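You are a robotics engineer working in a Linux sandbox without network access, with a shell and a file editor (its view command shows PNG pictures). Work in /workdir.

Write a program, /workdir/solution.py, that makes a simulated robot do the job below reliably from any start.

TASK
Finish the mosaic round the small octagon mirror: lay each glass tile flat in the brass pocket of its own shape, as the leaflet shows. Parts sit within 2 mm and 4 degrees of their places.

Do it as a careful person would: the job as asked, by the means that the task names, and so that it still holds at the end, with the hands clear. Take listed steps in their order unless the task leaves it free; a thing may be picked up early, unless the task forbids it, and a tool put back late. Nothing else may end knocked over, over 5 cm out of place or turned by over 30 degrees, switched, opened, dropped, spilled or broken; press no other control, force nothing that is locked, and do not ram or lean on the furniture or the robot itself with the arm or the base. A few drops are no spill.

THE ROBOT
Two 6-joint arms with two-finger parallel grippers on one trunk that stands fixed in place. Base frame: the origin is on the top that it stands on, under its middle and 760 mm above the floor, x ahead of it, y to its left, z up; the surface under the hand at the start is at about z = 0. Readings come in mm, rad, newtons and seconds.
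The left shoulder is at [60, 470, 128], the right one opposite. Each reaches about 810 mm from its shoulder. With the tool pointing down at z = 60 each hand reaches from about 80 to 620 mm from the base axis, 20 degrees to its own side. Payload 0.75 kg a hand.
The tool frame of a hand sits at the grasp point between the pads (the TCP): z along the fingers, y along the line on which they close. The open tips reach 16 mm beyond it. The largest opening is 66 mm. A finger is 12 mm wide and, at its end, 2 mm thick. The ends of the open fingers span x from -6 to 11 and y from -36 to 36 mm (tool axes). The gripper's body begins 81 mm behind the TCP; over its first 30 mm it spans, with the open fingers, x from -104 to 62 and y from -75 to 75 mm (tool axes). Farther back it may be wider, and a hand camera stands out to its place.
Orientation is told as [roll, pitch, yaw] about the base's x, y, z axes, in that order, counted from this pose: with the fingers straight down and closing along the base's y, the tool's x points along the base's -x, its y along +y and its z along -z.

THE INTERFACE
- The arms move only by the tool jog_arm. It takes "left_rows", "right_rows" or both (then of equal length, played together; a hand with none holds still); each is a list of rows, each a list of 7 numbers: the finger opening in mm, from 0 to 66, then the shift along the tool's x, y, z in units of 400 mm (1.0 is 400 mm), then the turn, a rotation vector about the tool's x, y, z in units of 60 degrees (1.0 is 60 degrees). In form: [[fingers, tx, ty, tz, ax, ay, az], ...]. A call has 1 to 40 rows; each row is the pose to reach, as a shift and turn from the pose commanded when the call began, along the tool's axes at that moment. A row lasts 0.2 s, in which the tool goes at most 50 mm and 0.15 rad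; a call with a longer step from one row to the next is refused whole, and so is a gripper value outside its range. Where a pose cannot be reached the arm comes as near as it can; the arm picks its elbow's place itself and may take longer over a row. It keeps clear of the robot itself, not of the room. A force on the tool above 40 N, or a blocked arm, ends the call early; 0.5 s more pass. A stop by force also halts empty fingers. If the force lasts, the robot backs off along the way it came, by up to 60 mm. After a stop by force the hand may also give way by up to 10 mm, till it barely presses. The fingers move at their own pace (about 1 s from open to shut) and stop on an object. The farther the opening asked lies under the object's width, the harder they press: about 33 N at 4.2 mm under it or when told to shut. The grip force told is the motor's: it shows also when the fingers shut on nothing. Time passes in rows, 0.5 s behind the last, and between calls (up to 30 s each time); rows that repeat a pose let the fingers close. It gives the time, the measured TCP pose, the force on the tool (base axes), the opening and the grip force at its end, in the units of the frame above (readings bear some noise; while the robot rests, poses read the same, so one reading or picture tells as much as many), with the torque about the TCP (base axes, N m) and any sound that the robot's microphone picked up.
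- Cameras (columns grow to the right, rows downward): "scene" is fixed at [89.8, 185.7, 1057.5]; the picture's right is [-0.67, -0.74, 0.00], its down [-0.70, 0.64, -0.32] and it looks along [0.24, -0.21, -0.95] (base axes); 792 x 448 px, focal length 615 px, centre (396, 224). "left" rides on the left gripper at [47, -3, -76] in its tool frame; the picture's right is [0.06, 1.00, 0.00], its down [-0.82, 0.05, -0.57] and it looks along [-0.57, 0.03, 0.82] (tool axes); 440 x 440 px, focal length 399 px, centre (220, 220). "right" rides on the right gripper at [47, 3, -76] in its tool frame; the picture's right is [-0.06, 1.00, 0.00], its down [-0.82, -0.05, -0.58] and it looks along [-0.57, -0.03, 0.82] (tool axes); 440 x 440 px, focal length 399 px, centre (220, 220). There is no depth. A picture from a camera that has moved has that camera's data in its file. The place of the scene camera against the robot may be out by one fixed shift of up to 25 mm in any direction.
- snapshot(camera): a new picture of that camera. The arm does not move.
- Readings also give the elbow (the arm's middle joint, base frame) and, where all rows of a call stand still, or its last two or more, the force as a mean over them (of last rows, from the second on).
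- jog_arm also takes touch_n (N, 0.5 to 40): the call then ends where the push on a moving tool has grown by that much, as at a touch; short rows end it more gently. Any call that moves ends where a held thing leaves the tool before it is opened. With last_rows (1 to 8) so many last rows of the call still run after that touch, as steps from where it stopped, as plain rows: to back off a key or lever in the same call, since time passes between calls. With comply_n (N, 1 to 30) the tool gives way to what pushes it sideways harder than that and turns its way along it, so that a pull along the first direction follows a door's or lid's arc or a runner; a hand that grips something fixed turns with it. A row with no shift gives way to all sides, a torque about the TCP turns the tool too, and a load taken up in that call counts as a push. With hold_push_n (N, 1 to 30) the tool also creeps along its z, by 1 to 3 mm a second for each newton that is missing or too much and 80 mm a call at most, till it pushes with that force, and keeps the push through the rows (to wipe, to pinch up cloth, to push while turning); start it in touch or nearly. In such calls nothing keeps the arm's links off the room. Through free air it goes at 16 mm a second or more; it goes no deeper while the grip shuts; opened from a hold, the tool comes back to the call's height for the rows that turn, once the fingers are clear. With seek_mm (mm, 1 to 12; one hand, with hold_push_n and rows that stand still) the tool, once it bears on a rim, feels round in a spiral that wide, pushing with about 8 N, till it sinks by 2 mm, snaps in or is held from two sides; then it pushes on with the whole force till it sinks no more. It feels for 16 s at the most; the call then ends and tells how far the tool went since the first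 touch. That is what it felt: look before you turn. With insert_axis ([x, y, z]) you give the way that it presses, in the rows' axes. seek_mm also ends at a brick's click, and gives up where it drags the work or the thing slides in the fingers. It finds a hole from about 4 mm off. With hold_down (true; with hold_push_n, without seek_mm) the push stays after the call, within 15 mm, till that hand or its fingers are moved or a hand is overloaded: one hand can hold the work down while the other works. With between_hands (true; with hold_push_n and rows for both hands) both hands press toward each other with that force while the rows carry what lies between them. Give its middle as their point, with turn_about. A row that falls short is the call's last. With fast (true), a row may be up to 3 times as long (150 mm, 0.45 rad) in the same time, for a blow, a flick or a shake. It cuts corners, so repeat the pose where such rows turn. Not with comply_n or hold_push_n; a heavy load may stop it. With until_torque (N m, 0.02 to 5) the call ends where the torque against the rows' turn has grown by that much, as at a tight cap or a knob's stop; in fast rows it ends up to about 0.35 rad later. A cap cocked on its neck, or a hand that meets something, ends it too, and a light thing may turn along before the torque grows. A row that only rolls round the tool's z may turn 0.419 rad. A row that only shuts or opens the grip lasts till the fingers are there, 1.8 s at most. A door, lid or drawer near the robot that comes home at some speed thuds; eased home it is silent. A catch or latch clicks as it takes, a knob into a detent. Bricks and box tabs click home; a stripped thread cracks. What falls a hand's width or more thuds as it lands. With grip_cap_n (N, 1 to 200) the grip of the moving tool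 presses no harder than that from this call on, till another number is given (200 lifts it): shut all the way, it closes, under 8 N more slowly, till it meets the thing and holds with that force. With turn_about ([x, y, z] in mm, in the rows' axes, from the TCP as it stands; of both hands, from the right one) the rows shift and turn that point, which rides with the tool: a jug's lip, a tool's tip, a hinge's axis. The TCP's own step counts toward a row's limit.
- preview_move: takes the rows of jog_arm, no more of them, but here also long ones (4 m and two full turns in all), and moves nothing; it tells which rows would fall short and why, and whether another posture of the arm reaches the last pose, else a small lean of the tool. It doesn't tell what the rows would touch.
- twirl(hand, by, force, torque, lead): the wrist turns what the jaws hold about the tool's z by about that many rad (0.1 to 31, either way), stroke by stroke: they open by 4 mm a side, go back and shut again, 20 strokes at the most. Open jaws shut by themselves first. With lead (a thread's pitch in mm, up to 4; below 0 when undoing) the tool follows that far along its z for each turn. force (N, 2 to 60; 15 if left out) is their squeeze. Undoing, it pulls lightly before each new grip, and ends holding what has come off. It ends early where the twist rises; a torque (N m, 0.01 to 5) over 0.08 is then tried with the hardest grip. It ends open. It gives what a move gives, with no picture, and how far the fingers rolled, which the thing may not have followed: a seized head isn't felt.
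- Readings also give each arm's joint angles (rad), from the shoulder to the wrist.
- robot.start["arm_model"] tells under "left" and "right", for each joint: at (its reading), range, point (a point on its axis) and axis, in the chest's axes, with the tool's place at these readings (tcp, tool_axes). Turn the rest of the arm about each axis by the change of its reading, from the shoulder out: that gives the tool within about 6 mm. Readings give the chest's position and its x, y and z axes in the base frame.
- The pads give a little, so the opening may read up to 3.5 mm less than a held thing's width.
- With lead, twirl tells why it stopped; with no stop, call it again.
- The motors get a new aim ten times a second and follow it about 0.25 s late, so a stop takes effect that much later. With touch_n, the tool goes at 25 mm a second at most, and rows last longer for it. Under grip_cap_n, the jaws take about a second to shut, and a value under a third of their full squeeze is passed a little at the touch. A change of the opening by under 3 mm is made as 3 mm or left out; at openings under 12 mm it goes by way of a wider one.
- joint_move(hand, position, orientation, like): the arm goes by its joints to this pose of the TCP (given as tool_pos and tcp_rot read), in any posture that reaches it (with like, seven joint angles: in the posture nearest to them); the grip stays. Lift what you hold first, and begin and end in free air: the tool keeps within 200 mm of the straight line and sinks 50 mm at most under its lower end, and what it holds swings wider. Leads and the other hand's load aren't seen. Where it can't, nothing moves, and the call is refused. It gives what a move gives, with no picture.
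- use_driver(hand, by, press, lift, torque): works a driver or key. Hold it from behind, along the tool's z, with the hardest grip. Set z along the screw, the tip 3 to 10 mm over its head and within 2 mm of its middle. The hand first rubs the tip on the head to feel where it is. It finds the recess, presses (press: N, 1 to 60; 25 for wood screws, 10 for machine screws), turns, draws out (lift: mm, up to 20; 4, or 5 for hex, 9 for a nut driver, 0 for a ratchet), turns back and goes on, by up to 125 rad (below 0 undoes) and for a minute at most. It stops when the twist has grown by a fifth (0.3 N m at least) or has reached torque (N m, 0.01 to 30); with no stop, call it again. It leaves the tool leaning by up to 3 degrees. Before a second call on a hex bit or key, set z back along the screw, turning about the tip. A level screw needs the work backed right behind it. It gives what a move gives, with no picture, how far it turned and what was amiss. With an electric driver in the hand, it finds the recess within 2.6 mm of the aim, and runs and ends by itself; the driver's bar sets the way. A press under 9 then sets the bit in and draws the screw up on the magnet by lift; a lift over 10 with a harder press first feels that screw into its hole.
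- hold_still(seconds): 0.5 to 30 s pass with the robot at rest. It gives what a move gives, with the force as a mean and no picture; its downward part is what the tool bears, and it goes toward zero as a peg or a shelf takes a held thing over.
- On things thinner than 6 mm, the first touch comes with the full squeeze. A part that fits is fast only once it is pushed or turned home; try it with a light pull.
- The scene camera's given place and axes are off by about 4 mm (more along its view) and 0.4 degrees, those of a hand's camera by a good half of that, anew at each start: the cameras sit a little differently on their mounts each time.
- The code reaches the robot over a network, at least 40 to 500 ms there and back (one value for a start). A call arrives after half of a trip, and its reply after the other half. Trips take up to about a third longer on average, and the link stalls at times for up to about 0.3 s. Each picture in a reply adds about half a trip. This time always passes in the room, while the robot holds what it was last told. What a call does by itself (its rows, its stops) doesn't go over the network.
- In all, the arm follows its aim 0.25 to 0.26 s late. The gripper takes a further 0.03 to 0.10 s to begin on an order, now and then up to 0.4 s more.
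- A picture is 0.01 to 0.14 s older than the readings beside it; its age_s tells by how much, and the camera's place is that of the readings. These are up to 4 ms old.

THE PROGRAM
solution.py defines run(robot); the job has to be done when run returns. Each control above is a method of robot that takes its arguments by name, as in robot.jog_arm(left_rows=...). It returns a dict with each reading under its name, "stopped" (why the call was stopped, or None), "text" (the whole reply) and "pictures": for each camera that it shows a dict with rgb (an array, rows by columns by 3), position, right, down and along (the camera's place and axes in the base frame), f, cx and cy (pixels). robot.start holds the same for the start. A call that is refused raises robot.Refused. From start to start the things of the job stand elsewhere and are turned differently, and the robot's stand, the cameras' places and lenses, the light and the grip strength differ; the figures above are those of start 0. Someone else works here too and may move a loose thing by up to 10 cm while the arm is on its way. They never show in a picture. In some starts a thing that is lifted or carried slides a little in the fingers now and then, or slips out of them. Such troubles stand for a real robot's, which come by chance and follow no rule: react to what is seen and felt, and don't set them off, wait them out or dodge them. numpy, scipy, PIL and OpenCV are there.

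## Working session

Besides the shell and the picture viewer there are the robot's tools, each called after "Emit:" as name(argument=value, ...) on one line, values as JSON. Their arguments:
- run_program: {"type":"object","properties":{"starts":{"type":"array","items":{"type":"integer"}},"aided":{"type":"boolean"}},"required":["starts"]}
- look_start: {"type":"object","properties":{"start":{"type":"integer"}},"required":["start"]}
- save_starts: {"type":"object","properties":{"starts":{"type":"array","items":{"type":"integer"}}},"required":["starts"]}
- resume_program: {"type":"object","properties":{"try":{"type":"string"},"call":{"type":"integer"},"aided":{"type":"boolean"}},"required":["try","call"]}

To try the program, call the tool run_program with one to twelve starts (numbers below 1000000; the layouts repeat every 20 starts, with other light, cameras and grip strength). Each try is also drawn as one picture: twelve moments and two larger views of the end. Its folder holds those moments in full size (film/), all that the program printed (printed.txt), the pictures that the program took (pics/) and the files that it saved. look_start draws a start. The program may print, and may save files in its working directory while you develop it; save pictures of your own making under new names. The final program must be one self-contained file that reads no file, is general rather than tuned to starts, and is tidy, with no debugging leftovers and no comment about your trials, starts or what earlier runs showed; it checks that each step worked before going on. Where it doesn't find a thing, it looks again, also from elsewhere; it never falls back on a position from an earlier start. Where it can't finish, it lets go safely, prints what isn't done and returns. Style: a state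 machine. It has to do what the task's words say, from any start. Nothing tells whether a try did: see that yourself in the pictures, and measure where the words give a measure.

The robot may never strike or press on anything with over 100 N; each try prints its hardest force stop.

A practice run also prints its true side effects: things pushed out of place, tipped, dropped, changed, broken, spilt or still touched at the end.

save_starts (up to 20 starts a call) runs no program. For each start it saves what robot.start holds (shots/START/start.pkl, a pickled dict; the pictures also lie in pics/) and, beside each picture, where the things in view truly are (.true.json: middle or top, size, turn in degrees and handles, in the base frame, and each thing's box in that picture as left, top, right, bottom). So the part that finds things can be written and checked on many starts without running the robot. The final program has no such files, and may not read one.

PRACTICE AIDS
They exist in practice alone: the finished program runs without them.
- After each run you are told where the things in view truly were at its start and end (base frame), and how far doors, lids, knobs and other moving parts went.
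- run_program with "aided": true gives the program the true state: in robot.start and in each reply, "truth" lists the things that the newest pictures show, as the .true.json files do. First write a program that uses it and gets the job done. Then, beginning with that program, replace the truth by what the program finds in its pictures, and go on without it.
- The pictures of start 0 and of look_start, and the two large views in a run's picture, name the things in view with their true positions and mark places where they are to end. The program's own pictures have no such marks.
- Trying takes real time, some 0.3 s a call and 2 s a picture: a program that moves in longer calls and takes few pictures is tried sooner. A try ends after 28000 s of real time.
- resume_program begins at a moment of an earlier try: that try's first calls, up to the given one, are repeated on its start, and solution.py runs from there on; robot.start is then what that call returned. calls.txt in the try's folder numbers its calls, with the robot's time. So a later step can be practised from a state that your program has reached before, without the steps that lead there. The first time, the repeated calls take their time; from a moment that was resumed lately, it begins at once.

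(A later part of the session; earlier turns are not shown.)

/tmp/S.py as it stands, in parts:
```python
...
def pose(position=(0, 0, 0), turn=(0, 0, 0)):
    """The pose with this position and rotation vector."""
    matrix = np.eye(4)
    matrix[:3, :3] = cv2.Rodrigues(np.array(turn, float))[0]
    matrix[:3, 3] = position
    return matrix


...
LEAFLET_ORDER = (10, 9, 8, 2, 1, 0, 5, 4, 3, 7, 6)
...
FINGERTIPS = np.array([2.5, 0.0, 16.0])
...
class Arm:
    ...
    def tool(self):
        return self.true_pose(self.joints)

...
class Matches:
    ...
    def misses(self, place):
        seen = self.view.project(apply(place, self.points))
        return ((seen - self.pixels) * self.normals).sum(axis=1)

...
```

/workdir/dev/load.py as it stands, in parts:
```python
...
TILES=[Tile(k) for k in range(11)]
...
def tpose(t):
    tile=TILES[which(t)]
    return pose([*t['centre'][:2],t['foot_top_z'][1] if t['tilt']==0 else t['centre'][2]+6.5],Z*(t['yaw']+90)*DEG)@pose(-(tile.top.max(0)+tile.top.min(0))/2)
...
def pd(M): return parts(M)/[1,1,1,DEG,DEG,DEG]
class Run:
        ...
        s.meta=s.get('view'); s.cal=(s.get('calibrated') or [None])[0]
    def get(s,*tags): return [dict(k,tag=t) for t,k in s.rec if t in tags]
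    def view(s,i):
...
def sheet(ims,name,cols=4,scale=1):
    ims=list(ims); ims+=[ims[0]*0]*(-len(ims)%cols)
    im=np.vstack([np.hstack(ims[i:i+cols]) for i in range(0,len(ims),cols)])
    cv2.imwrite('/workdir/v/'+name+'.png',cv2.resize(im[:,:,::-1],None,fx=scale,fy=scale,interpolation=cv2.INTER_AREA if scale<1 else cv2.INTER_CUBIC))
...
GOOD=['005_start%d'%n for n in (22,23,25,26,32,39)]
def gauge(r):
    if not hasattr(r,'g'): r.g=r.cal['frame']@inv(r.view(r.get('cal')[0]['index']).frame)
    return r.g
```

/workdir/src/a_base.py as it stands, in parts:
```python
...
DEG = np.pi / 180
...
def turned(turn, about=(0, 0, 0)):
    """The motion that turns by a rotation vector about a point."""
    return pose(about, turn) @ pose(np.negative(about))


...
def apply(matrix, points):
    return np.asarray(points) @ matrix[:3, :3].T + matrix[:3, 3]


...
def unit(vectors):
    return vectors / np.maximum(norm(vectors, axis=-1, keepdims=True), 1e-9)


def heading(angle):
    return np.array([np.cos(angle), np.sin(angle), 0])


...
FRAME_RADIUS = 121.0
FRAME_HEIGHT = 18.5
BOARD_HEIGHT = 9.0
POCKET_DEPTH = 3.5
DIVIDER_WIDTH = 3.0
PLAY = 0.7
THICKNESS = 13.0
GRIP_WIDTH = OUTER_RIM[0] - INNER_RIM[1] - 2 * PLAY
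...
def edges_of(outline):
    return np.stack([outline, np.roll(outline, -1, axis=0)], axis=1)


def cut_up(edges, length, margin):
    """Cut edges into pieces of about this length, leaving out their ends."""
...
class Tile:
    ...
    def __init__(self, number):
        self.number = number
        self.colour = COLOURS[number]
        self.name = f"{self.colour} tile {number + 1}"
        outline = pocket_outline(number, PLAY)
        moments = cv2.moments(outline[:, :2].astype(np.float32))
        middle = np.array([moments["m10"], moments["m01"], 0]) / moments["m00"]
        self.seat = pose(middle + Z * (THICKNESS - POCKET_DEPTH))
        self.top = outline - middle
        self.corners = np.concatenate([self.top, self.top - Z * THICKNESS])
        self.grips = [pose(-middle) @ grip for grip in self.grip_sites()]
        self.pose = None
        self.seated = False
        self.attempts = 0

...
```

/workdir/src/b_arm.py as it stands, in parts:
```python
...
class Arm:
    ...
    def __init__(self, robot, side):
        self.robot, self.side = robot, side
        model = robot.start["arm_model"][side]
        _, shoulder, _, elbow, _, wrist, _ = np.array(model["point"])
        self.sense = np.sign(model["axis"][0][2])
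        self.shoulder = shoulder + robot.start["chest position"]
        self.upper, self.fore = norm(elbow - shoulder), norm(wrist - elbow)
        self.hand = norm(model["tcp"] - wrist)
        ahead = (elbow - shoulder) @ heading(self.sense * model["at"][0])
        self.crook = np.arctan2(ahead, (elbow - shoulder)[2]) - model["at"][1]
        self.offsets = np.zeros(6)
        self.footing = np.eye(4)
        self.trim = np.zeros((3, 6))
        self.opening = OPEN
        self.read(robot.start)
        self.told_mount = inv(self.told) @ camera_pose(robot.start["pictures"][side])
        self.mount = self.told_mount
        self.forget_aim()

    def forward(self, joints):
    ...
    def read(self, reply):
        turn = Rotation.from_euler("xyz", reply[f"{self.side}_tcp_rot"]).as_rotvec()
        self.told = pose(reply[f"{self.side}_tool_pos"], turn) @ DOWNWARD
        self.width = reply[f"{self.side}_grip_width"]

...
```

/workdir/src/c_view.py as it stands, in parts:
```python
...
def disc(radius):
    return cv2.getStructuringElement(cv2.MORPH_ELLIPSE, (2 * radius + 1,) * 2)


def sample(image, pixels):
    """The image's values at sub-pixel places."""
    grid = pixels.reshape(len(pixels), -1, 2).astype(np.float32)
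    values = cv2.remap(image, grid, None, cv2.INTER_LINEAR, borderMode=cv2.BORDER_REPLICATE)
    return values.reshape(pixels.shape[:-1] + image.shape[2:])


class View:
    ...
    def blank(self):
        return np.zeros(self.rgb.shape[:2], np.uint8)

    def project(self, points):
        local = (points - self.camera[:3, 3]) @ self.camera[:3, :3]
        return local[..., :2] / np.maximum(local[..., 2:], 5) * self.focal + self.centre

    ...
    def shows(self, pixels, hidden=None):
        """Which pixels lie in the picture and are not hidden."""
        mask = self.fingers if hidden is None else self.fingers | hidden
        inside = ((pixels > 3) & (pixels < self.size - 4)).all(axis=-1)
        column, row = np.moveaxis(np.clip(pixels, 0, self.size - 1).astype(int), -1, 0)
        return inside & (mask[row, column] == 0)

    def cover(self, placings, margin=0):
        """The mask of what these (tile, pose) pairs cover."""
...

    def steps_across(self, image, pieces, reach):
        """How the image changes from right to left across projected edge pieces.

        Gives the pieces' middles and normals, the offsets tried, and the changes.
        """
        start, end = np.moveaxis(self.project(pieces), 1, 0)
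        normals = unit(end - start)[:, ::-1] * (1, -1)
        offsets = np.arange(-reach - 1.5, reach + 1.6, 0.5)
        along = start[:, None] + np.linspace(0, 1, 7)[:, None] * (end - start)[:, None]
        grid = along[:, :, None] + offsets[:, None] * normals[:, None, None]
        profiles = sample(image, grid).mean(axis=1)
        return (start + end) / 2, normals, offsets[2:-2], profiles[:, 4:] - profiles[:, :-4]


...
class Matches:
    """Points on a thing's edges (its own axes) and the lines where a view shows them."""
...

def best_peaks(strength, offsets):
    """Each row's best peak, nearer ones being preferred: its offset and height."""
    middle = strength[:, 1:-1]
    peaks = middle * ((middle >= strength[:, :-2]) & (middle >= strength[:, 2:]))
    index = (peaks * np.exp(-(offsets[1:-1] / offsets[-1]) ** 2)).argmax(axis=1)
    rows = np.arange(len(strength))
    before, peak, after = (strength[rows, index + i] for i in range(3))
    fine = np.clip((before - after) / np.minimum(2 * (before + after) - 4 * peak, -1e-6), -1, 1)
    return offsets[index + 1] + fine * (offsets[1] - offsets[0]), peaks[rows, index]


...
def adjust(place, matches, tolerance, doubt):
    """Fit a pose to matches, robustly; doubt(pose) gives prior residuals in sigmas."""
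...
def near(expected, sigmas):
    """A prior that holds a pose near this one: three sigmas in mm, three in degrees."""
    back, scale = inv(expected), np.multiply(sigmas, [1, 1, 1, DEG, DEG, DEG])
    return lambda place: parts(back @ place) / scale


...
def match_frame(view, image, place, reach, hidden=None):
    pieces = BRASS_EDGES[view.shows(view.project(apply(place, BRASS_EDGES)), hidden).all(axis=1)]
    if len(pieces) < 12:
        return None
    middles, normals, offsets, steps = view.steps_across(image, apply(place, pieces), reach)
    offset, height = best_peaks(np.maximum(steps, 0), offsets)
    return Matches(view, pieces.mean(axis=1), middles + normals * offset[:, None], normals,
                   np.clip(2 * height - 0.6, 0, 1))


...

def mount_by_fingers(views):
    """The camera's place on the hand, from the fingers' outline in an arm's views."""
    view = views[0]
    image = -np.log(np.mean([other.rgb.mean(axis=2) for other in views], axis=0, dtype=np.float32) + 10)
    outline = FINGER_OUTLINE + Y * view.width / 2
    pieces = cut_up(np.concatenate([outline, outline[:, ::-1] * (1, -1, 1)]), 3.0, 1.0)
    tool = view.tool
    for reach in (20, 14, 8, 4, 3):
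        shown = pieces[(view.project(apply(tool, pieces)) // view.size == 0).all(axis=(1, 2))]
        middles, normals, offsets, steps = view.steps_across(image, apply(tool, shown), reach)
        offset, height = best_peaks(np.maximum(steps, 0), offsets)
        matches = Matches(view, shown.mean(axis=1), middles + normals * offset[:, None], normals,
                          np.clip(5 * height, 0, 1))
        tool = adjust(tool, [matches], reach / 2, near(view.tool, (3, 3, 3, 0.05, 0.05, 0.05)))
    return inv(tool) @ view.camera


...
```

View /workdir/v/a.png

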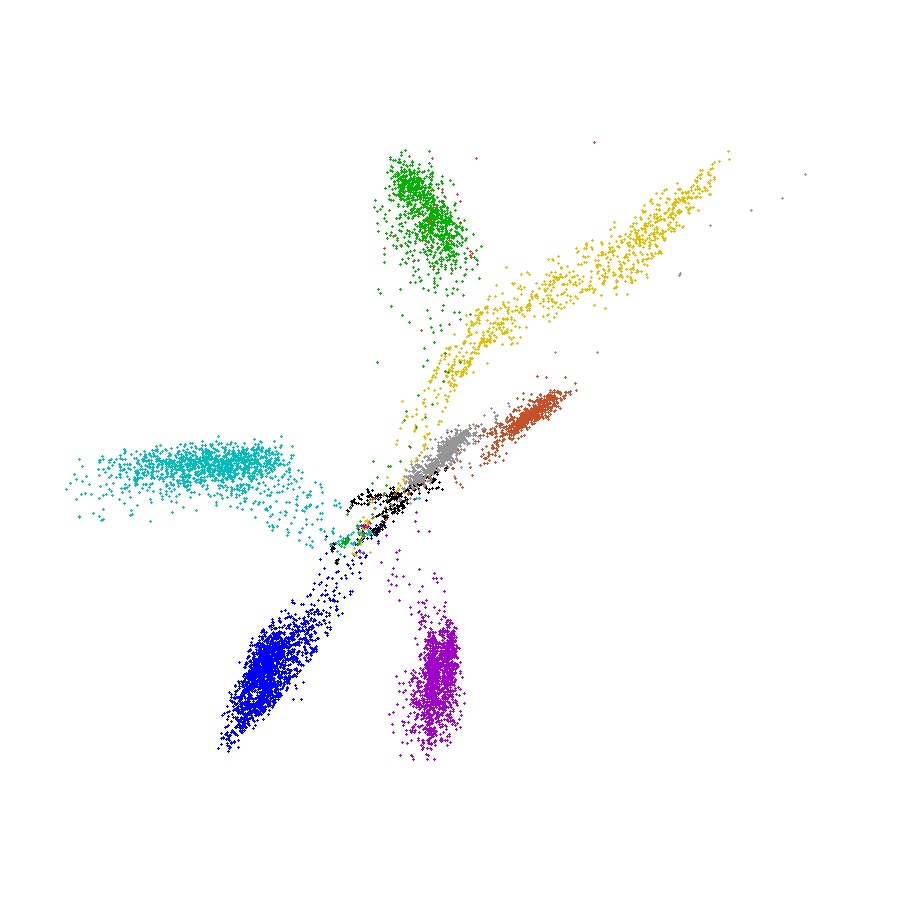

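```bash
cd /workdir && python - <<'E'
s=open('src/c_view.py').read()
s=s.replace('''def best_peaks(strength, offsets):
    """Each row's best peak, nearer ones being preferred: its offset and height."""
    middle = strength[:, 1:-1]
    peaks = middle * ((middle >= strength[:, :-2]) & (middle >= strength[:, 2:]))
''','''def best_peaks(strength, offsets, merit=1.0):
    """Each row's best peak, nearer ones being preferred: its offset and height."""
    middle = strength[:, 1:-1]
    peaks = (strength * merit)[:, 1:-1] * ((middle >= strength[:, :-2]) & (middle >= strength[:, 2:]))
''')
s=s.replace('''    def steps_across(self, image, pieces, reach):
        """How the image changes from right to left across projected edge pieces.

        Gives the pieces' middles and normals, the offsets tried, and the changes.
        """''','''    def scan(self, image, pieces, reach):
        """Sample the image across projected edge pieces.

        Gives the pieces' middles and normals, the offsets tried, and for each of these
        the image's values to the left and to the right.
        """''')
s=s.replace("offsets[2:-2], profiles[:, 4:] - profiles[:, :-4]","offsets[2:-2], profiles[:, 4:], profiles[:, :-4]")
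s=s.replace("middles, normals, offsets, steps = view.steps_across(","middles, normals, offsets, left, right = view.scan(").replace("np.maximum(steps, 0)","np.maximum(left - right, 0)")
s=s.replace('''    def project(self, points):''','''    def balanced(self):
        """The picture in units of the board's colour."""
        return (self.rgb / self.arm.board_colour).astype(np.float32)

    def project(self, points):''')
s=s.replace('''def mount_by_fingers(views):''','''def board_colour(views, frame):
    """The colour in which these views show the board round the frame."""
    ring = apply(frame, [heading(angle) * (FRAME_RADIUS + 14) - Z * FRAME_HEIGHT
                         for angle in np.arange(0, 360, 3) * DEG])
    return np.median(np.concatenate([sample(view.rgb, view.project(ring))[view.shows(view.project(ring))]
                                     for view in views]), axis=0)


def mount_by_fingers(views):''')
open('src/c_view.py','w').write(s)
s=open('src/b_arm.py').read()
s=s.replace('''        self.mount = self.told_mount
''','''        self.mount = self.told_mount
        self.board_colour = np.full(3, 150.0)
''')
open('src/b_arm.py','w').write(s)
s=open('src/a_base.py').read()
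s=s.replace('''        self.grips = [''','''        self.pieces = cut_up(edges_of(self.top), 4.0, 1.0)
        self.grips = [''')
open('src/a_base.py','w').write(s)
s=open('dev/load.py').read()
s=s.replace("    def get(s,","""        if s.cal:
            vs=[s.view(e['index']) for e in s.get('cal')]
            for a in s.arms.values(): a.board_colour=board_colour([v for v in vs if v.arm is a],s.cal['frame'])
    def get(s,""")
open('dev/load.py','w').write(s)
E
cat > src/d_tiles.py <<'E'
# ---------------------------------------------------------------- seeing the tiles

# Each colour's hue and its spread in degrees, and the saturation from which it counts.
HUES = {"yellow": (58, 22, 0.15), "green": (96, 25, 0.15), "teal": (185, 25, 0.22),
        "blue": (230, 20, 0.33), "purple": (267, 20, 0.22)}
LEVELS = (0.2, 0.3, 0.45, 0.65, 0.9)
BEARINGS = np.array([heading(angle)[:2] for angle in np.arange(0, 360, 10) * DEG])
ATTITUDES = np.array([
    (turned(lean) @ turned(Z * yaw * DEG))[:3, :3] for yaw in range(0, 360, 6)
    for lean in [np.zeros(3)] + [heading(2 * np.pi * (i + 0.5) / count) * tilt * DEG
                                 for tilt, count in ((13, 6), (26, 10), (40, 14), (55, 16))
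                                 for i in range(count)]])


class Appearance:
    """How much each pixel of a view looks like a tile of one colour, or like glare on it."""

    def __init__(self, view, colour):
        self.view = view
        image = view.balanced()
        hue, saturation, _ = cv2.split(cv2.cvtColor(cv2.GaussianBlur(image, (0, 0), 0.8) + 0.03,
                                                    cv2.COLOR_RGB2HSV))
        if colour in HUES:
            middle, spread, least = HUES[colour]
            self.tint = np.exp(-((hue - middle) / spread) ** 4) * np.clip(saturation / least - 0.5, 0, 1)
            self.likeness = np.maximum(self.tint, np.clip(view.rgb.min(axis=2) / np.float32(35) - 5.3, 0, 1))
        else:
            self.tint = self.likeness = image[..., 2] ** 2 / 4 * (saturation < 0.36)
        grey = image.mean(axis=2, keepdims=True)
        self.layers = np.dstack([image - 0.6 * grey, self.likeness])

    def blobs(self, hidden):
        """The outlines of patches of this colour that lie mostly in the clear."""
        for level in LEVELS:
            mask = ((self.likeness > level) & (self.view.fingers == 0) & (hidden == 0)).astype(np.uint8)
            mask = cv2.morphologyEx(cv2.medianBlur(mask, 5), cv2.MORPH_OPEN, disc(4))
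            for contour in cv2.findContours(mask, cv2.RETR_LIST, cv2.CHAIN_APPROX_NONE)[0]:
                if not 700 < -cv2.contourArea(contour, oriented=True) < 50000:
                    continue
                inside = cv2.fillPoly(self.view.blank(), [contour], 1) > 0
                outline = contour[:, 0].astype(float)
                beyond = outline + 3 * unit(outline - outline.mean(axis=0))
                if (self.tint[inside] > level).mean() > 0.15 and self.view.shows(beyond).mean() > 0.75:
                    yield outline

    def match(self, tile, place, reach, with_foot):
        """Match the tile's edges; gives the matches and how much each could weigh at best."""
        view = self.view
        start, end = np.moveaxis(tile.pieces, 1, 0)
        facing = np.cross(end - start, apply(inv(place), view.camera[:3, 3]) - start)[:, 2] < 0
        depth = norm(view.project(apply(place, start)) - view.project(apply(place, start - Z * THICKNESS)), axis=1)
        pieces, worth, outer = tile.pieces, np.where(facing, 0.5, 1.0), ~facing
        if with_foot:
            pieces = np.concatenate([pieces, pieces[facing] - Z * THICKNESS])
            worth, outer = np.r_[worth, worth[facing] / 2], np.r_[outer, facing[facing]]
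        shown = view.shows(view.project(apply(place, pieces))).all(axis=1)
        if shown.sum() < 12:
            return None
        pieces, worth, outer = pieces[shown], worth[shown], outer[shown]
        middles, normals, offsets, inside, outside = view.scan(self.layers, apply(place, pieces), reach)
        usual = np.median(sample(self.likeness, view.project(apply(place, pieces[:, 0] * (0.7, 0.7, 0)))))
        within, beyond = (np.minimum(side[..., 3] / max(usual, 0.2), 1) for side in (inside, outside))
        merit = (0.05 + within) * (1 - 0.6 * beyond * outer[:, None])
        offset, height = best_peaks(norm((inside - outside)[..., :3], axis=2), offsets, merit)
        return Matches(view, pieces.mean(axis=1), middles + normals * offset[:, None], normals,
                       worth * np.clip(height / 0.06 - 0.3, 0, 1)), worth.sum()


def guess_poses(view, outline, tile):
    """Rough poses in which a tile would give this outline, each with its misfit."""
    rays = np.c_[(outline - view.centre) / view.focal, np.ones(len(outline))] @ view.camera[:3, :3].T
    ahead = unit(rays.mean(axis=0))
    across = unit(np.cross(view.camera[:3, 1], ahead))
    bearings = BEARINGS @ np.array([across, np.cross(ahead, across)])
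    centring = BEARINGS @ np.linalg.pinv(BEARINGS)
    extent = ((rays / (rays @ ahead)[:, None]) @ bearings.T).max(axis=0)
    shape = extent - extent @ centring
    guesses = []
    for corners in (tile.top, tile.corners):
        extents = (bearings @ ATTITUDES @ corners.T).max(axis=2) - 0.4
        shapes = extents - extents @ centring
        distances = (shapes ** 2).sum(axis=1) / (shapes @ shape)
        shifts = (distances[:, None] * extent - extents) @ np.linalg.pinv(bearings, 1e-6).T
        positions = view.camera[:3, 3] + distances[:, None] * ahead + shifts
        excess = positions[:, 2] - np.clip(positions[:, 2], THICKNESS, 50)
        misfits = ((distances[:, None] * shape - shapes).std(axis=1) + (excess / (0.1 * distances)) ** 2
                   + 0.8 * np.arccos(ATTITUDES[:, 2, 2].clip(0, 1)) + 9 * (ATTITUDES[:, :, 2] @ ahead > -0.3))
        positions -= np.outer(excess / ahead[2], ahead)
        guesses += [(misfits[i], i, positions[i]) for i in np.argsort(misfits)[:20] if misfits[i] < 2.5]
    return [(misfit, np.block([[ATTITUDES[i], position[:, None]], [0, 0, 0, 1]]))
            for misfit, i, position in guesses]


def fit_tile(tile, appearances, guess, doubt, reaches, with_foot=True):
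    """Fit a tile's edges to views; gives its pose, the share of edges borne out and their number."""
    place = guess
    for reach in reaches:
        found = [entry for seen in appearances if (entry := seen.match(tile, place, reach, with_foot))]
        if not found:
            return place, 0.0, 0.0
        matches, worths = zip(*found)
        place = adjust(place, matches, reach / 2.5, doubt)
    hits = sum(match.hits(place, 1.2) for match in matches)
    return place, hits / sum(worths), hits


def alike(first, second, distance, angle):
    change = inv(first) @ second
    return norm(change[:3, 3]) < distance and np.trace(change) - 2 > 2 * np.cos(angle)


def find_tile(tile, views, others=()):
    """The pose that explains the views best, with its share of edges borne out."""
    appearances = [Appearance(view, tile.colour) for view in views]
    guesses = [guess for seen in appearances for outline in seen.blobs(seen.view.cover(others))
               for guess in guess_poses(seen.view, outline, tile)]
    tried = [] if tile.pose is None else [tile.pose]
    for _, guess in sorted(guesses, key=lambda entry: entry[0]):
        if len(tried) < 16 and not any(alike(guess, other, 12, 25 * DEG) for other in tried):
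            tried.append(guess)
    fits = [fit_tile(tile, appearances, guess, near(guess, (8, 8, 10, 12, 12, 10)), (12, 8, 5, 3, 2.5))
            for guess in tried]
    return sorted(fits, key=lambda fit: -fit[1] * fit[2] / (fit[2] + 8))


E
cat > dev/t14.py <<'E'
from load import *
import time
for n in sys.argv[1:] or GOOD:
    r=Run(n); g=gauge(r)
    vs=[r.view(e['index']) for e in r.get('survey')]
    truth={}
    for v in vs: truth.update(v.tiles)
    for k in range(11):
        t0=time.time(); fits=find_tile(TILES[k],vs); T=g@tpose(truth[k])
        if not fits: print(n,k,'none'); continue
        p,sh,h=fits[0]; e=pd(inv(T)@p)
        other=[f for f in fits if not alike(f[0],p,10,20*DEG)][:1]
        print(n,k,e,'tilt',truth[k]['tilt'],'share %.2f hits %d'%(sh,h),'next',[(round(f[1],2),int(f[2])) for f in other],'%.1fs'%(time.time()-t0),'BAD' if norm(e[:2])>4 or abs(e[5])>5 else '')
E
cd dev && python t14.py 005_start22 005_start39 | sed 's/np.float64//g'
```

```text
005_start22 0 [-1.54 -0.43  0.03  0.3  -0.33 -0.16] tilt 0 share 0.93 hits 131 next [((0.52), 73)] 1.8s 
005_start22 1 [-0.22 -0.3  -0.4  -0.33  0.1  -0.04] tilt 0 share 0.91 hits 118 next [((0.42), 52)] 2.2s 
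005_start22 2 [ 0.48 -2.84  0.97 -0.55  2.76  0.49] tilt 0 share 0.97 hits 61 next [((0.23), 22)] 1.5s 
005_start22 3 [ 0.73 -0.44 -0.05  1.43 -0.39 -0.1 ] tilt 0 share 0.93 hits 269 next [((0.46), 130)] 2.4s 
005_start22 4 [ 0.17 -0.28 -0.36  0.14  0.89  0.22] tilt 0 share 0.78 hits 76 next [((0.47), 65)] 1.7s 
005_start22 5 [ 0.6  -1.47 -0.06 -0.24  0.94  0.6 ] tilt 0 share 0.97 hits 69 next [((0.68), 41)] 1.6s 
005_start22 6 [-0.33  0.22 -0.38 -0.41  0.27 -0.02] tilt 0 share 0.97 hits 145 next [((0.45), 63)] 1.8s 
005_start22 7 [-0.23 -0.54 -0.03 -0.69 -0.02 -0.77] tilt 0 share 0.94 hits 149 next [((0.55), 84)] 1.6s 
005_start22 8 [-0.25 -0.18 -0.27 -0.37 -0.48 -0.35] tilt 0 share 0.95 hits 170 next [((0.45), 78)] 2.2s 
005_start22 9 [-0.72  1.36 -0.51 -1.92 -0.66  0.12] tilt 0 share 0.91 hits 169 next [((0.48), 80)] 1.8s 
005_start22 10 [-0.22  0.01 -0.48 -1.02 -1.14  0.67] tilt 0 share 0.93 hits 121 next [((0.51), 71)] 1.7s 
005_start39 0 [ 1.48  0.28 -0.99  1.46  0.56  0.47] tilt 0 share 0.94 hits 78 next [((0.52), 44)] 1.7s 
005_start39 1 [-0.51 -0.52 -0.15  0.1   0.64  0.13] tilt 0 share 0.95 hits 185 next [((0.28), 53)] 2.0s 
005_start39 2 [ 0.68 -1.32 -1.43  0.17 -2.31 -0.44] tilt 0 share 0.94 hits 86 next [((0.48), 43)] 1.5s 
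005_start39 3 [ 0.71  1.63 -0.79  0.2   0.14 -0.11] tilt 0 share 0.92 hits 199 next [((0.42), 92)] 2.3s 
005_start39 4 [ -1.47   1.14  -1.47 -12.85 -11.89   1.43] tilt 18 share 0.99 hits 107 next [((0.61), 64)] 1.4s 
005_start39 5 [ 0.6   0.56 -0.52 -0.1   0.59 -0.09] tilt 0 share 0.92 hits 112 next [((0.43), 48)] 1.7s 
005_start39 6 [-0.34  0.39 -0.6  -0.17  0.89  0.24] tilt 0 share 0.96 hits 159 next [((0.5), 78)] 1.8s 
005_start39 7 [-1.18 -0.46 -1.81 18.16  6.65  1.43] tilt 17 share 0.91 hits 65 next [((0.81), 67)] 1.6s 
005_start39 8 [ 0.01 -0.39 -0.31  0.04  0.55  0.23] tilt 0 share 0.96 hits 226 next [((0.41), 95)] 2.4s 
005_start39 9 [-1.41  1.07 -0.53 -0.45 -0.13 -0.48] tilt 0 share 0.95 hits 89 next [((0.55), 64)] 1.5s 
005_start39 10 [-0.33 -0.14 -0.65  0.65 -1.18 -0.11] tilt 0 share 0.92 hits 95 next [((0.45), 82)] 1.9s 
```

```bash
cd /workdir/dev && cat > t15.py <<'E'
from load import *
for n in sys.argv[1:] or GOOD:
    r=Run(n); g=gauge(r); F=r.cal['frame']
    for k in LEAFLET_ORDER:
        tile=TILES[k]; es={e['tag']:e for e in r.get('far','pre','at','held','hover','low','in','after','after2') if e['k']==k}
        if 'after2' not in es: continue
        V={t:r.view(e['index']) for t,e in es.items()}
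        hold=es['held']['hold']; hold=hold
        A=lambda t:Appearance(V[t],tile.colour)
        p,sh,h=find_tile(tile,[V['far'],V['pre']])[0]
        p2,sh2,_=fit_tile(tile,[A('at')],p,near(p,(3,3,2,2,2,3)),(14,9,5,3,2.5))
        h0=inv(V['at'].tool)@p2; h0[1,3]=hold[1,3]; h0[:3,:3]=hold[:3,:3]
        out='%s %2d lie %.2f at %.2f |'%(n[-2:],k,sh,sh2)
        for t in ('held','hover','low'):
            gs=V[t].tool@h0
            q,s,_=fit_tile(tile,[A(t)],gs,near(gs,(3,3,2,3,3,1.5)),(14,9,5,3,2.5))
            out+=' %.2f '%s+' '.join('%4.1f'%x for x in pd(pose(-FINGERTIPS)@inv(V[t].tool)@q@inv(h0)@pose(FINGERTIPS)))+' |'
        gs=F@tile.seat
        q,s,_=fit_tile(tile,[A('after'),A('after2')],gs,near(gs,(3,3,3,5,5,3)),(14,9,5,3,2.5),False)
        t=V['after2'].tiles.get(k,{})
        print(out,'seat %.2f '%s+' '.join('%4.1f'%x for x in pd(inv(gs)@q)),t.get('centre',[0,0,0])[2],t.get('tilt'))
E
(python t14.py 005_start23 005_start25 005_start26 005_start32 | sed 's/np.float64//g' | awk '{for(i=1;i<=NF;i++) if($i=="share") s=$(i+1); if (s<0.87 || /BAD/ || /none/ || /next \[\(\(0.[6-9]/) print}') & python t15.py 005_start23 005_start25 005_start26 005_start39 > /tmp/o15; wait; cat /tmp/o15
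```

```text
005_start23 2 [ 0.19  0.11 -0.38 -0.79  0.79  0.88] tilt 0 share 0.93 hits 101 next [((0.67), 72)] 2.7s 
005_start23 5 [-0.72 -0.11 -0.65  0.37 -0.43  0.52] tilt 0 share 0.94 hits 95 next [((0.66), 73)] 2.8s 
005_start23 7 [-0.12 -0.01 -0.68 -0.54  0.09  0.42] tilt 0 share 0.97 hits 70 next [((0.8), 56)] 2.4s 
005_start23 10 [ 0.13  0.74 -0.24 -0.13  2.16 -0.43] tilt 0 share 0.91 hits 93 next [((0.73), 147)] 2.2s 
005_start25 5 [-0.14 -0.32 -0.44  1.05 -0.8   0.43] tilt 0 share 0.95 hits 166 next [((0.66), 121)] 2.2s 
005_start25 7 [ 0.25 -0.59  0.45 -0.22 -0.83  0.14] tilt 0 share 0.90 hits 94 next [((0.62), 60)] 1.7s 
005_start25 9 [-0.12  0.48  0.48 -1.87  1.09  0.58] tilt 0 share 0.92 hits 92 next [((0.6), 58)] 1.5s 
005_start26 0 [-2.76 -1.58 -0.52 -0.04  0.61  0.49] tilt 0 share 0.97 hits 130 next [((0.7), 95)] 1.8s 
005_start26 4 [ 5.09 -1.43  0.41  0.01  0.06  0.81] tilt 0 share 0.81 hits 107 next [((0.48), 61)] 1.7s BAD
005_start26 6 [-1.23  1.12  0.22  0.13  1.64  0.74] tilt 0 share 0.86 hits 193 next [((0.53), 122)] 2.4s 
005_start26 7 [ -1.02  -3.59  -1.1   18.82 -10.83  -1.87] tilt 22 share 0.96 hits 63 next [((0.76), 51)] 1.7s 
005_start26 9 [-1.9   1.13 -0.41 -0.34  0.73 -0.35] tilt 0 share 0.89 hits 137 next [((0.62), 93)] 1.5s 
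005_start26 10 [ 1.13  4.37  0.32 -1.19 -0.65  0.1 ] tilt 0 share 0.91 hits 111 next [((0.42), 107)] 2.2s BAD
005_start32 0 [ 0.43  0.64 -0.33 -0.52  0.57 -0.17] tilt 0 share 0.97 hits 121 next [((0.66), 81)] 1.7s 
005_start32 2 [ 0.4   0.35 -0.15  0.97 -0.17  0.45] tilt 0 share 0.97 hits 151 next [((0.68), 108)] 2.0s 
005_start32 3 [-0.4  -0.12  0.56 -1.3  -0.16  0.31] tilt 0 share 0.86 hits 171 next [((0.32), 86)] 2.6s 
005_start32 4 [ 234.01 -721.81   15.28  -49.62   37.01  129.53] tilt 0 share 0.49 hits 44 next [((0.48), 44)] 1.6s BAD
005_start32 7 [-0.07 -0.14  0.66 -0.38 -1.36  0.76] tilt 0 share 0.86 hits 80 next [((0.5), 100)] 1.9s 
005_start32 9 [-0.19 -0.2  -0.03  0.42  0.96 -0.11] tilt 0 share 0.97 hits 86 next [((0.65), 58)] 1.5s 
23 10 lie 0.94 at 0.95 | 0.95  0.0 -0.9 -0.0  0.4 -0.6  0.7 | 0.98 -0.1 -0.8  0.1  0.4 -0.9  0.1 | 0.78  0.9 -0.5 -1.9  0.4  1.3  0.9 | seat 0.96  0.2  0.5 -2.7 -1.1  0.5  0.3 30.0 0
23  8 lie 0.94 at 0.99 | 0.85 -0.6 -0.8  1.2  0.9 -0.6  0.2 | 0.93  0.1 -0.7  0.1  0.0 -0.7 -0.2 | 0.94  0.1 -0.7  0.1  0.2 -0.5 -0.1 | seat 1.00 -0.4 -0.6 -1.5 -0.3  0.1  0.1 30.0 0
23  2 lie 0.94 at 0.99 | 1.00 -0.6 -0.5 -0.6  0.2  0.8 -0.1 | 0.99 -0.3 -0.6 -1.1  1.5 -0.9  1.1 | 0.97 -0.3 -0.3 -0.9 -0.6 -1.8 -0.3 | seat 1.00 -0.9  0.6 -1.6  0.6 -0.8 -0.2 30.0 0
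23  0 lie 0.98 at 0.98 | 1.00 -0.4 -0.3  0.2 -0.9  0.3 -0.1 | 0.88 -0.2 -0.9 -0.5 -2.6  1.5 -0.5 | 0.74 -0.7  0.1 -0.2 -0.2  1.2  0.6 | seat 0.86  0.0  0.6 -1.8  0.1  1.9 -0.4 30.0 0
23  5 lie 0.94 at 0.87 | 0.97 -0.1 -0.5  0.0 -1.0 -1.9 -0.3 | 0.89 -0.2 -0.2 -0.5  1.9  2.3  0.6 | 0.83  0.6 -0.2 -1.1 -1.0 -1.0 -0.6 | seat 0.92 -0.6 -0.7 -2.7 -0.9 -0.7  0.7 30.0 0
23  4 lie 0.93 at 0.97 | 0.91 -0.3 -0.7  1.1 -3.3  1.1 -1.9 | 0.93  0.7 -0.8 -1.1  1.3 -0.4 -0.0 | 0.94  0.5 -0.7 -1.1  0.3 -0.7 -0.4 | seat 0.84  0.5 -0.9 -1.6 -2.5 -5.1  1.2 32.0 6
23  3 lie 0.98 at 0.99 | 1.00 -1.1 -0.3 -0.0 -0.4 -0.6  0.1 | 1.00 -1.0 -0.3 -0.1  0.2 -0.6  0.2 | 0.91 -0.9 -0.3 -0.2  0.1 -0.6  0.3 | seat 1.00  0.7  0.8 -2.0 -0.5  0.1  0.3 30.0 0
23  7 lie 0.95 at 1.00 | 1.00  0.1 -0.3 -0.1  0.6 -0.6 -0.2 | 0.90 -0.1 -0.6  0.3 -0.2 -2.1 -0.4 | 0.90 -0.2 -0.7  0.3 -0.2 -1.2 -0.3 | seat 1.00  0.0  0.8 -2.0 -0.2  0.1  0.1 30.0 0
23  6 lie 0.95 at 0.93 | 0.92 -0.0 -0.7  0.1  0.3 -0.3  0.1 | 0.82 -0.2 -1.0  0.3  1.1 -0.4  0.7 | 0.83 -0.3 -0.9  0.3  2.8  0.9  0.6 | seat 1.00 -0.0 -0.5 -2.2 -1.3  1.2 -0.4 30.0 0
25 10 lie 0.91 at 0.92 | 0.89 -0.4 -0.2  0.3 -0.9  0.8 -0.1 | 0.94  0.3 -0.4  0.2  0.7 -1.5  0.3 | 0.90  0.4 -0.5 -0.4 -0.1 -0.4  0.1 | seat 0.84 -0.5 -1.6  0.3 -3.9  2.0 -0.1 32.0 4
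25  8 lie 0.94 at 0.86 | 0.96 -0.4 -0.4 -0.8  0.1 -0.1  0.3 | 0.93  0.3 -0.3 -2.0 -0.4 -0.8 -0.2 | 0.93  0.3 -0.3 -2.1 -0.3 -0.4 -0.1 | seat 0.98 -0.2 -0.3 -1.9 -0.1  0.5  0.2 30.0 0
25  2 lie 0.89 at 0.92 | 0.91  0.1  0.2  0.1  0.1  1.5 -0.2 | 1.00  0.4  0.4 -0.6  0.8  2.4  0.1 | 0.87  0.4  0.3 -0.2  0.4 -0.5  0.2 | seat 0.89 -0.3  0.2 -0.8  1.1 -2.2 -0.4 30.0 0
25  0 lie 0.96 at 0.97 | 1.00  0.2  0.7 -1.1 -1.2 -1.6 -0.1 | 1.00  0.4  0.5 -1.6 -0.8 -1.4  0.0 | 0.97  0.3  0.6 -1.2 -0.3 -0.0  0.0 | seat 0.97 -0.0 -0.8 -1.8  0.5 -0.1  0.2 30.0 0
25  5 lie 0.95 at 1.00 | 1.00 -0.1  0.5  0.2  0.3 -0.0  0.0 | 1.00  0.1  0.5 -0.2  0.1 -0.7 -0.0 | 1.00  0.1  0.4 -0.3  0.6 -0.1  0.2 | seat 0.96 -0.4 -0.5 -2.2 -1.3  0.9  0.5 30.0 0
25  4 lie 0.95 at 0.99 | 1.00 -0.3 -0.4 -0.3  0.1 -0.4 -0.4 | 0.75 -0.3 -0.3 -0.3 -1.1  0.1 -0.7 | 0.88 -0.3 -0.6 -0.8  1.1 -0.6 -0.0 | seat 0.91 -0.5 -0.6 -0.5  4.3 -0.5 -0.3 30.0 0
25  3 lie 0.92 at 0.94 | 0.92  0.2  0.5  0.1 -0.0 -0.9 -0.4 | 1.00  0.4  0.4 -0.1  0.3 -0.3 -0.1 | 0.91  0.5  0.4 -0.3  0.3 -0.4  0.0 | seat 0.98 -0.0  0.2 -1.4 -0.1  0.2  0.6 30.0 0
25  7 lie 0.78 at 0.95 | 1.00  0.1 -0.3  0.7 -0.3 -0.0  0.2 | 0.82 -0.3 -0.3  0.9 -1.0  0.2  0.1 | 0.83 -0.8 -0.4  1.6 -1.2 -0.3 -0.1 | seat 0.84 -0.1 -0.6 -2.7  0.0 -1.5  0.0 30.0 0
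25  6 lie 0.95 at 0.95 | 0.94 -0.3 -0.4  0.1 -0.1 -0.1 -0.0 | 0.85 -0.5 -0.6  0.4  0.8 -0.5  0.6 | 0.90 -0.5 -0.4  0.4  2.1  1.0  0.1 | seat 0.84 -0.0 -0.9 -2.2 -1.5  0.7 -0.2 30.0 0
26 10 lie 0.97 at 0.95 | 1.00 -1.4 -0.2 -0.1  0.7  0.0 -1.4 | 0.93 -1.5 -0.5  1.4  1.0  1.2 -0.1 | 0.97 -1.5 -0.5  1.4  1.3  1.5 -0.4 | seat 0.94  1.3  2.0  1.6  2.2  1.9  0.9 33.0 3
26  9 lie 0.79 at 0.75 | 0.86  0.5  1.2 -4.7 -1.5 -2.1 -0.3 | 0.86  0.6  1.0 -4.8 -0.9 -2.1 -0.0 | 0.86  0.4  1.1 -4.7 -1.4 -2.7 -0.1 | seat 0.90 -0.3  0.7 -1.2  0.2  0.6  0.3 30.0 0
26  8 lie 0.96 at 0.96 | 0.94  0.1 -0.3 -0.4  0.4 -0.7  0.2 | 0.94  0.2 -0.2 -0.6 -0.4 -0.7  0.0 | 0.95  0.2 -0.3 -0.7 -0.3 -0.4  0.1 | seat 1.00  1.2 -0.4 -1.8 -0.9  0.0 -0.3 30.0 0
26  2 lie 0.89 at 0.93 | 0.94 -0.2  0.3  0.2  0.4 -0.9  0.4 | 0.99 -0.5  0.3  1.8  1.1  2.6  0.1 | 0.92 -0.1  0.1  1.2  1.5 -0.7  0.9 | seat 0.99  3.2  0.8  2.7  0.6 -2.7  0.4 34.0 2
26  1 lie 0.92 at 0.85 | 0.89  0.9  0.5  0.3  0.6 -0.7  0.2 | 0.96  0.7  0.1  0.1 -0.5  0.6 -0.3 | 0.98  1.0  0.2 -0.4 -0.9  1.4 -0.1 | seat 0.75  0.2  0.3  0.2 -1.1  3.1 -0.4 31.0 3
26  0 lie 0.93 at 0.98 | 0.93 -0.4 -0.1  0.7 -1.2 -1.6 -0.5 | 0.94 -0.1 -0.4 -0.8 -2.9  1.8 -0.4 | 0.88 -2.4  0.6  2.6  0.0 -1.3  0.6 | seat 0.74  2.6  1.9  2.1  6.2 -5.3  0.5 32.0 6
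26  5 lie 0.99 at 0.94 | 1.00 -0.3  0.5 -0.1 -2.1  3.1 -0.9 | 1.00 -0.2  0.4 -0.4 -2.5  3.3 -1.0 | 0.93  0.0  0.5 -0.4 -0.9  0.8 -0.4 | seat 0.94 -0.2  1.0 -1.1 -1.8  1.1  0.5 30.0 0
26  4 lie 0.89 at 0.86 | 0.97  0.2 -0.5 -0.5 -1.1 -0.2  1.9 | 0.87 -0.2 -0.5  0.2 -1.7 -2.3  1.2 | 0.85 -0.1 -0.7  0.2 -0.6 -0.8  1.5 | seat 0.83  0.5 -0.1  1.0  6.9 -3.0  0.3 30.0 0
26  3 lie 0.98 at 0.96 | 0.97  0.2  0.4 -0.6 -1.4  0.1  0.2 | 0.98  0.4  0.3  1.3 -0.4  1.9  0.0 | 0.94  0.3  0.3  1.4 -0.0  1.7  0.2 | seat 0.95 -1.4 -0.0  1.1 -6.0 -0.7  0.7 33.0 5
26  6 lie 0.99 at 0.99 | 1.00  0.1 -0.4 -0.0  0.2 -0.2  0.0 | 1.00  0.3 -0.4 -0.5  0.7 -0.2  0.1 | 1.00  0.3 -0.2 -0.6  0.4  0.3 -0.2 | seat 0.77  0.0 -0.0 -0.3  5.0 -6.6 -0.2 30.0 0
39 10 lie 0.95 at 0.87 | 0.90  0.4 -0.5 -0.9 -1.2  0.8  0.1 | 0.91  0.6 -0.6 -0.7  0.1 -0.9 -0.1 | 0.79  0.7 -0.6 -0.9 -0.0 -0.6 -0.1 | seat 0.82 -0.5 -1.0 -2.6 -0.7 -0.1  0.2 30.0 0
39  8 lie 0.96 at 0.93 | 0.86 -0.2 -0.3  1.0  0.2  0.2  0.2 | 0.93  0.9 -0.5 -0.6 -0.1 -0.5  0.1 | 0.92  0.9 -0.5 -0.6 -0.2 -0.5  0.1 | seat 1.00 -0.6 -0.6 -1.7 -0.4  0.2 -0.1 30.0 0
39  2 lie 0.87 at 0.85 | 0.92  0.5  0.9 -0.4  2.2  0.0  0.6 | 1.00  0.9  0.6 -1.8  0.8  2.5  0.2 | 1.00  0.9  0.4 -1.8  0.7  2.5  0.1 | seat 0.95 -0.8  0.4 -1.4 -0.3 -0.7  0.1 30.0 0
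39  0 lie 0.78 at 0.78 | 0.97  0.2  0.7 -1.6 -1.0  1.4 -0.7 | 0.91  0.7  0.6 -2.3 -0.9  2.0 -0.7 | 0.67 -0.2  1.0 -1.2 -0.0  1.2 -0.4 | seat 0.94  0.6  0.0 -1.7  0.4  1.3  0.0 30.0 0
39  5 lie 0.95 at 0.90 | 1.00 -0.6  0.8  0.3 -0.7  1.0 -0.6 | 1.00 -0.5  0.8 -0.2 -2.1  3.1 -1.1 | 0.95 -0.3  0.8 -0.3 -0.6  0.7 -0.5 | seat 0.96 -0.5  0.9 -0.8 -2.2  1.5  0.5 30.0 0
39  3 lie 0.85 at 0.97 | 0.94  0.3  0.6  0.9 -0.4  0.5 -0.2 | 0.90 -0.0  0.7  0.9 -0.2  0.8 -0.3 | 1.00  0.9  0.6  0.6 -0.0 -0.2  0.1 | seat 0.99  0.8  0.3 -1.3 -0.2  0.3  0.3 30.0 0
39  6 lie 0.94 at 0.95 | 0.91 -1.3 -0.6 -0.3  0.5 -0.7  0.0 | 0.82 -1.3 -1.0 -0.2  0.9 -0.4  0.6 | 0.94 -1.2 -1.0 -0.4  1.4 -0.5  0.5 | seat 0.88  0.6 -0.3 -0.1 -3.9 -0.9  1.3 32.0 5
```

```bash
cd /workdir && sed -i 's/^POCKET_DEPTH = 3.5/POCKET_DEPTH = 4.5/; s/^THICKNESS = 13.0/THICKNESS = 13.0\nBEVEL = 0.6/; s/cut_up(edges_of(self.top), 4.0, 1.0)/cut_up(edges_of(self.top - Z * BEVEL), 4.0, 1.0)/' src/a_base.py && sed -i 's/pieces\[facing\] - Z \* THICKNESS\]/pieces[facing] - Z * (THICKNESS - 2 * BEVEL)]/' src/d_tiles.py && cat >> dev/load.py <<'E'
def overlay(v,tile,p,txt='',size=480,foot=True,m=None):
    px=v.project(apply(p,tile.corners)); lo,hi=px.min(0)-18,px.max(0)+18; c=(lo+hi)/2; s=size/(hi-lo).max()
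    M=np.array([[s,0,size/2-s*c[0]],[0,s,size/2-s*c[1]]]); im=cv2.warpAffine(v.rgb,M,(size,size),flags=cv2.INTER_CUBIC)
    f=lambda q:(q@M[:,:2].T+M[:,2]).round().astype(int)
    e=Appearance(v,tile.colour).match(tile,p,2.5,foot)
    if e:
        m=e[0]
        for q,w,mi in zip(f(v.project(apply(p,m.points))),m.weights,m.misses(p)): cv2.circle(im,tuple(map(int,q)),2,(0,255,255) if abs(mi)<1.2 and w>.1 else (255,0,0),-1)
    cv2.putText(im,str(txt),(5,size-8),0,.55,(255,255,0),1,cv2.LINE_AA); return im
E
cat > dev/t16.py <<'E'
from load import *
ims=[]
for n,k in [(25,4),(26,4),(26,6),(23,4),(26,1),(25,7)]:
    r=Run('005_start%d'%n); F=r.cal['frame']; tile=TILES[k]
    V={e['tag']:r.view(e['index']) for e in r.get('after','after2') if e['k']==k}
    gs=F@tile.seat
    q,s,_=fit_tile(tile,[Appearance(v,tile.colour) for v in V.values()],gs,near(gs,(3,3,3,5,5,3)),(14,9,5,3,2.5),False)
    print(n,k,pd(inv(gs)@q),s)
    ims+=[overlay(v,tile,gs,(n,k),foot=False) for v in V.values()]
sheet(ims,'a',4)
E
cd dev; python t16.py
```

```text
25 4 [-0.49 -0.66  1.09  4.52 -0.5  -0.43] 0.9085649744822428
26 4 [ 0.46 -0.18  2.49  6.87 -2.89  0.26] 0.8349514563106796
26 6 [-0.07 -0.1   1.03  4.92 -6.63 -0.25] 0.751218619570136
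23 4 [ 0.48 -0.92 -0.05 -2.54 -5.07  1.14] 0.8434782608695652
26 1 [ 0.26  0.28  1.76 -1.1   3.13 -0.39] 0.7547897058191584
25 7 [-0.13 -0.58 -1.15  0.01 -1.58  0.02] 0.8444947911186452
```

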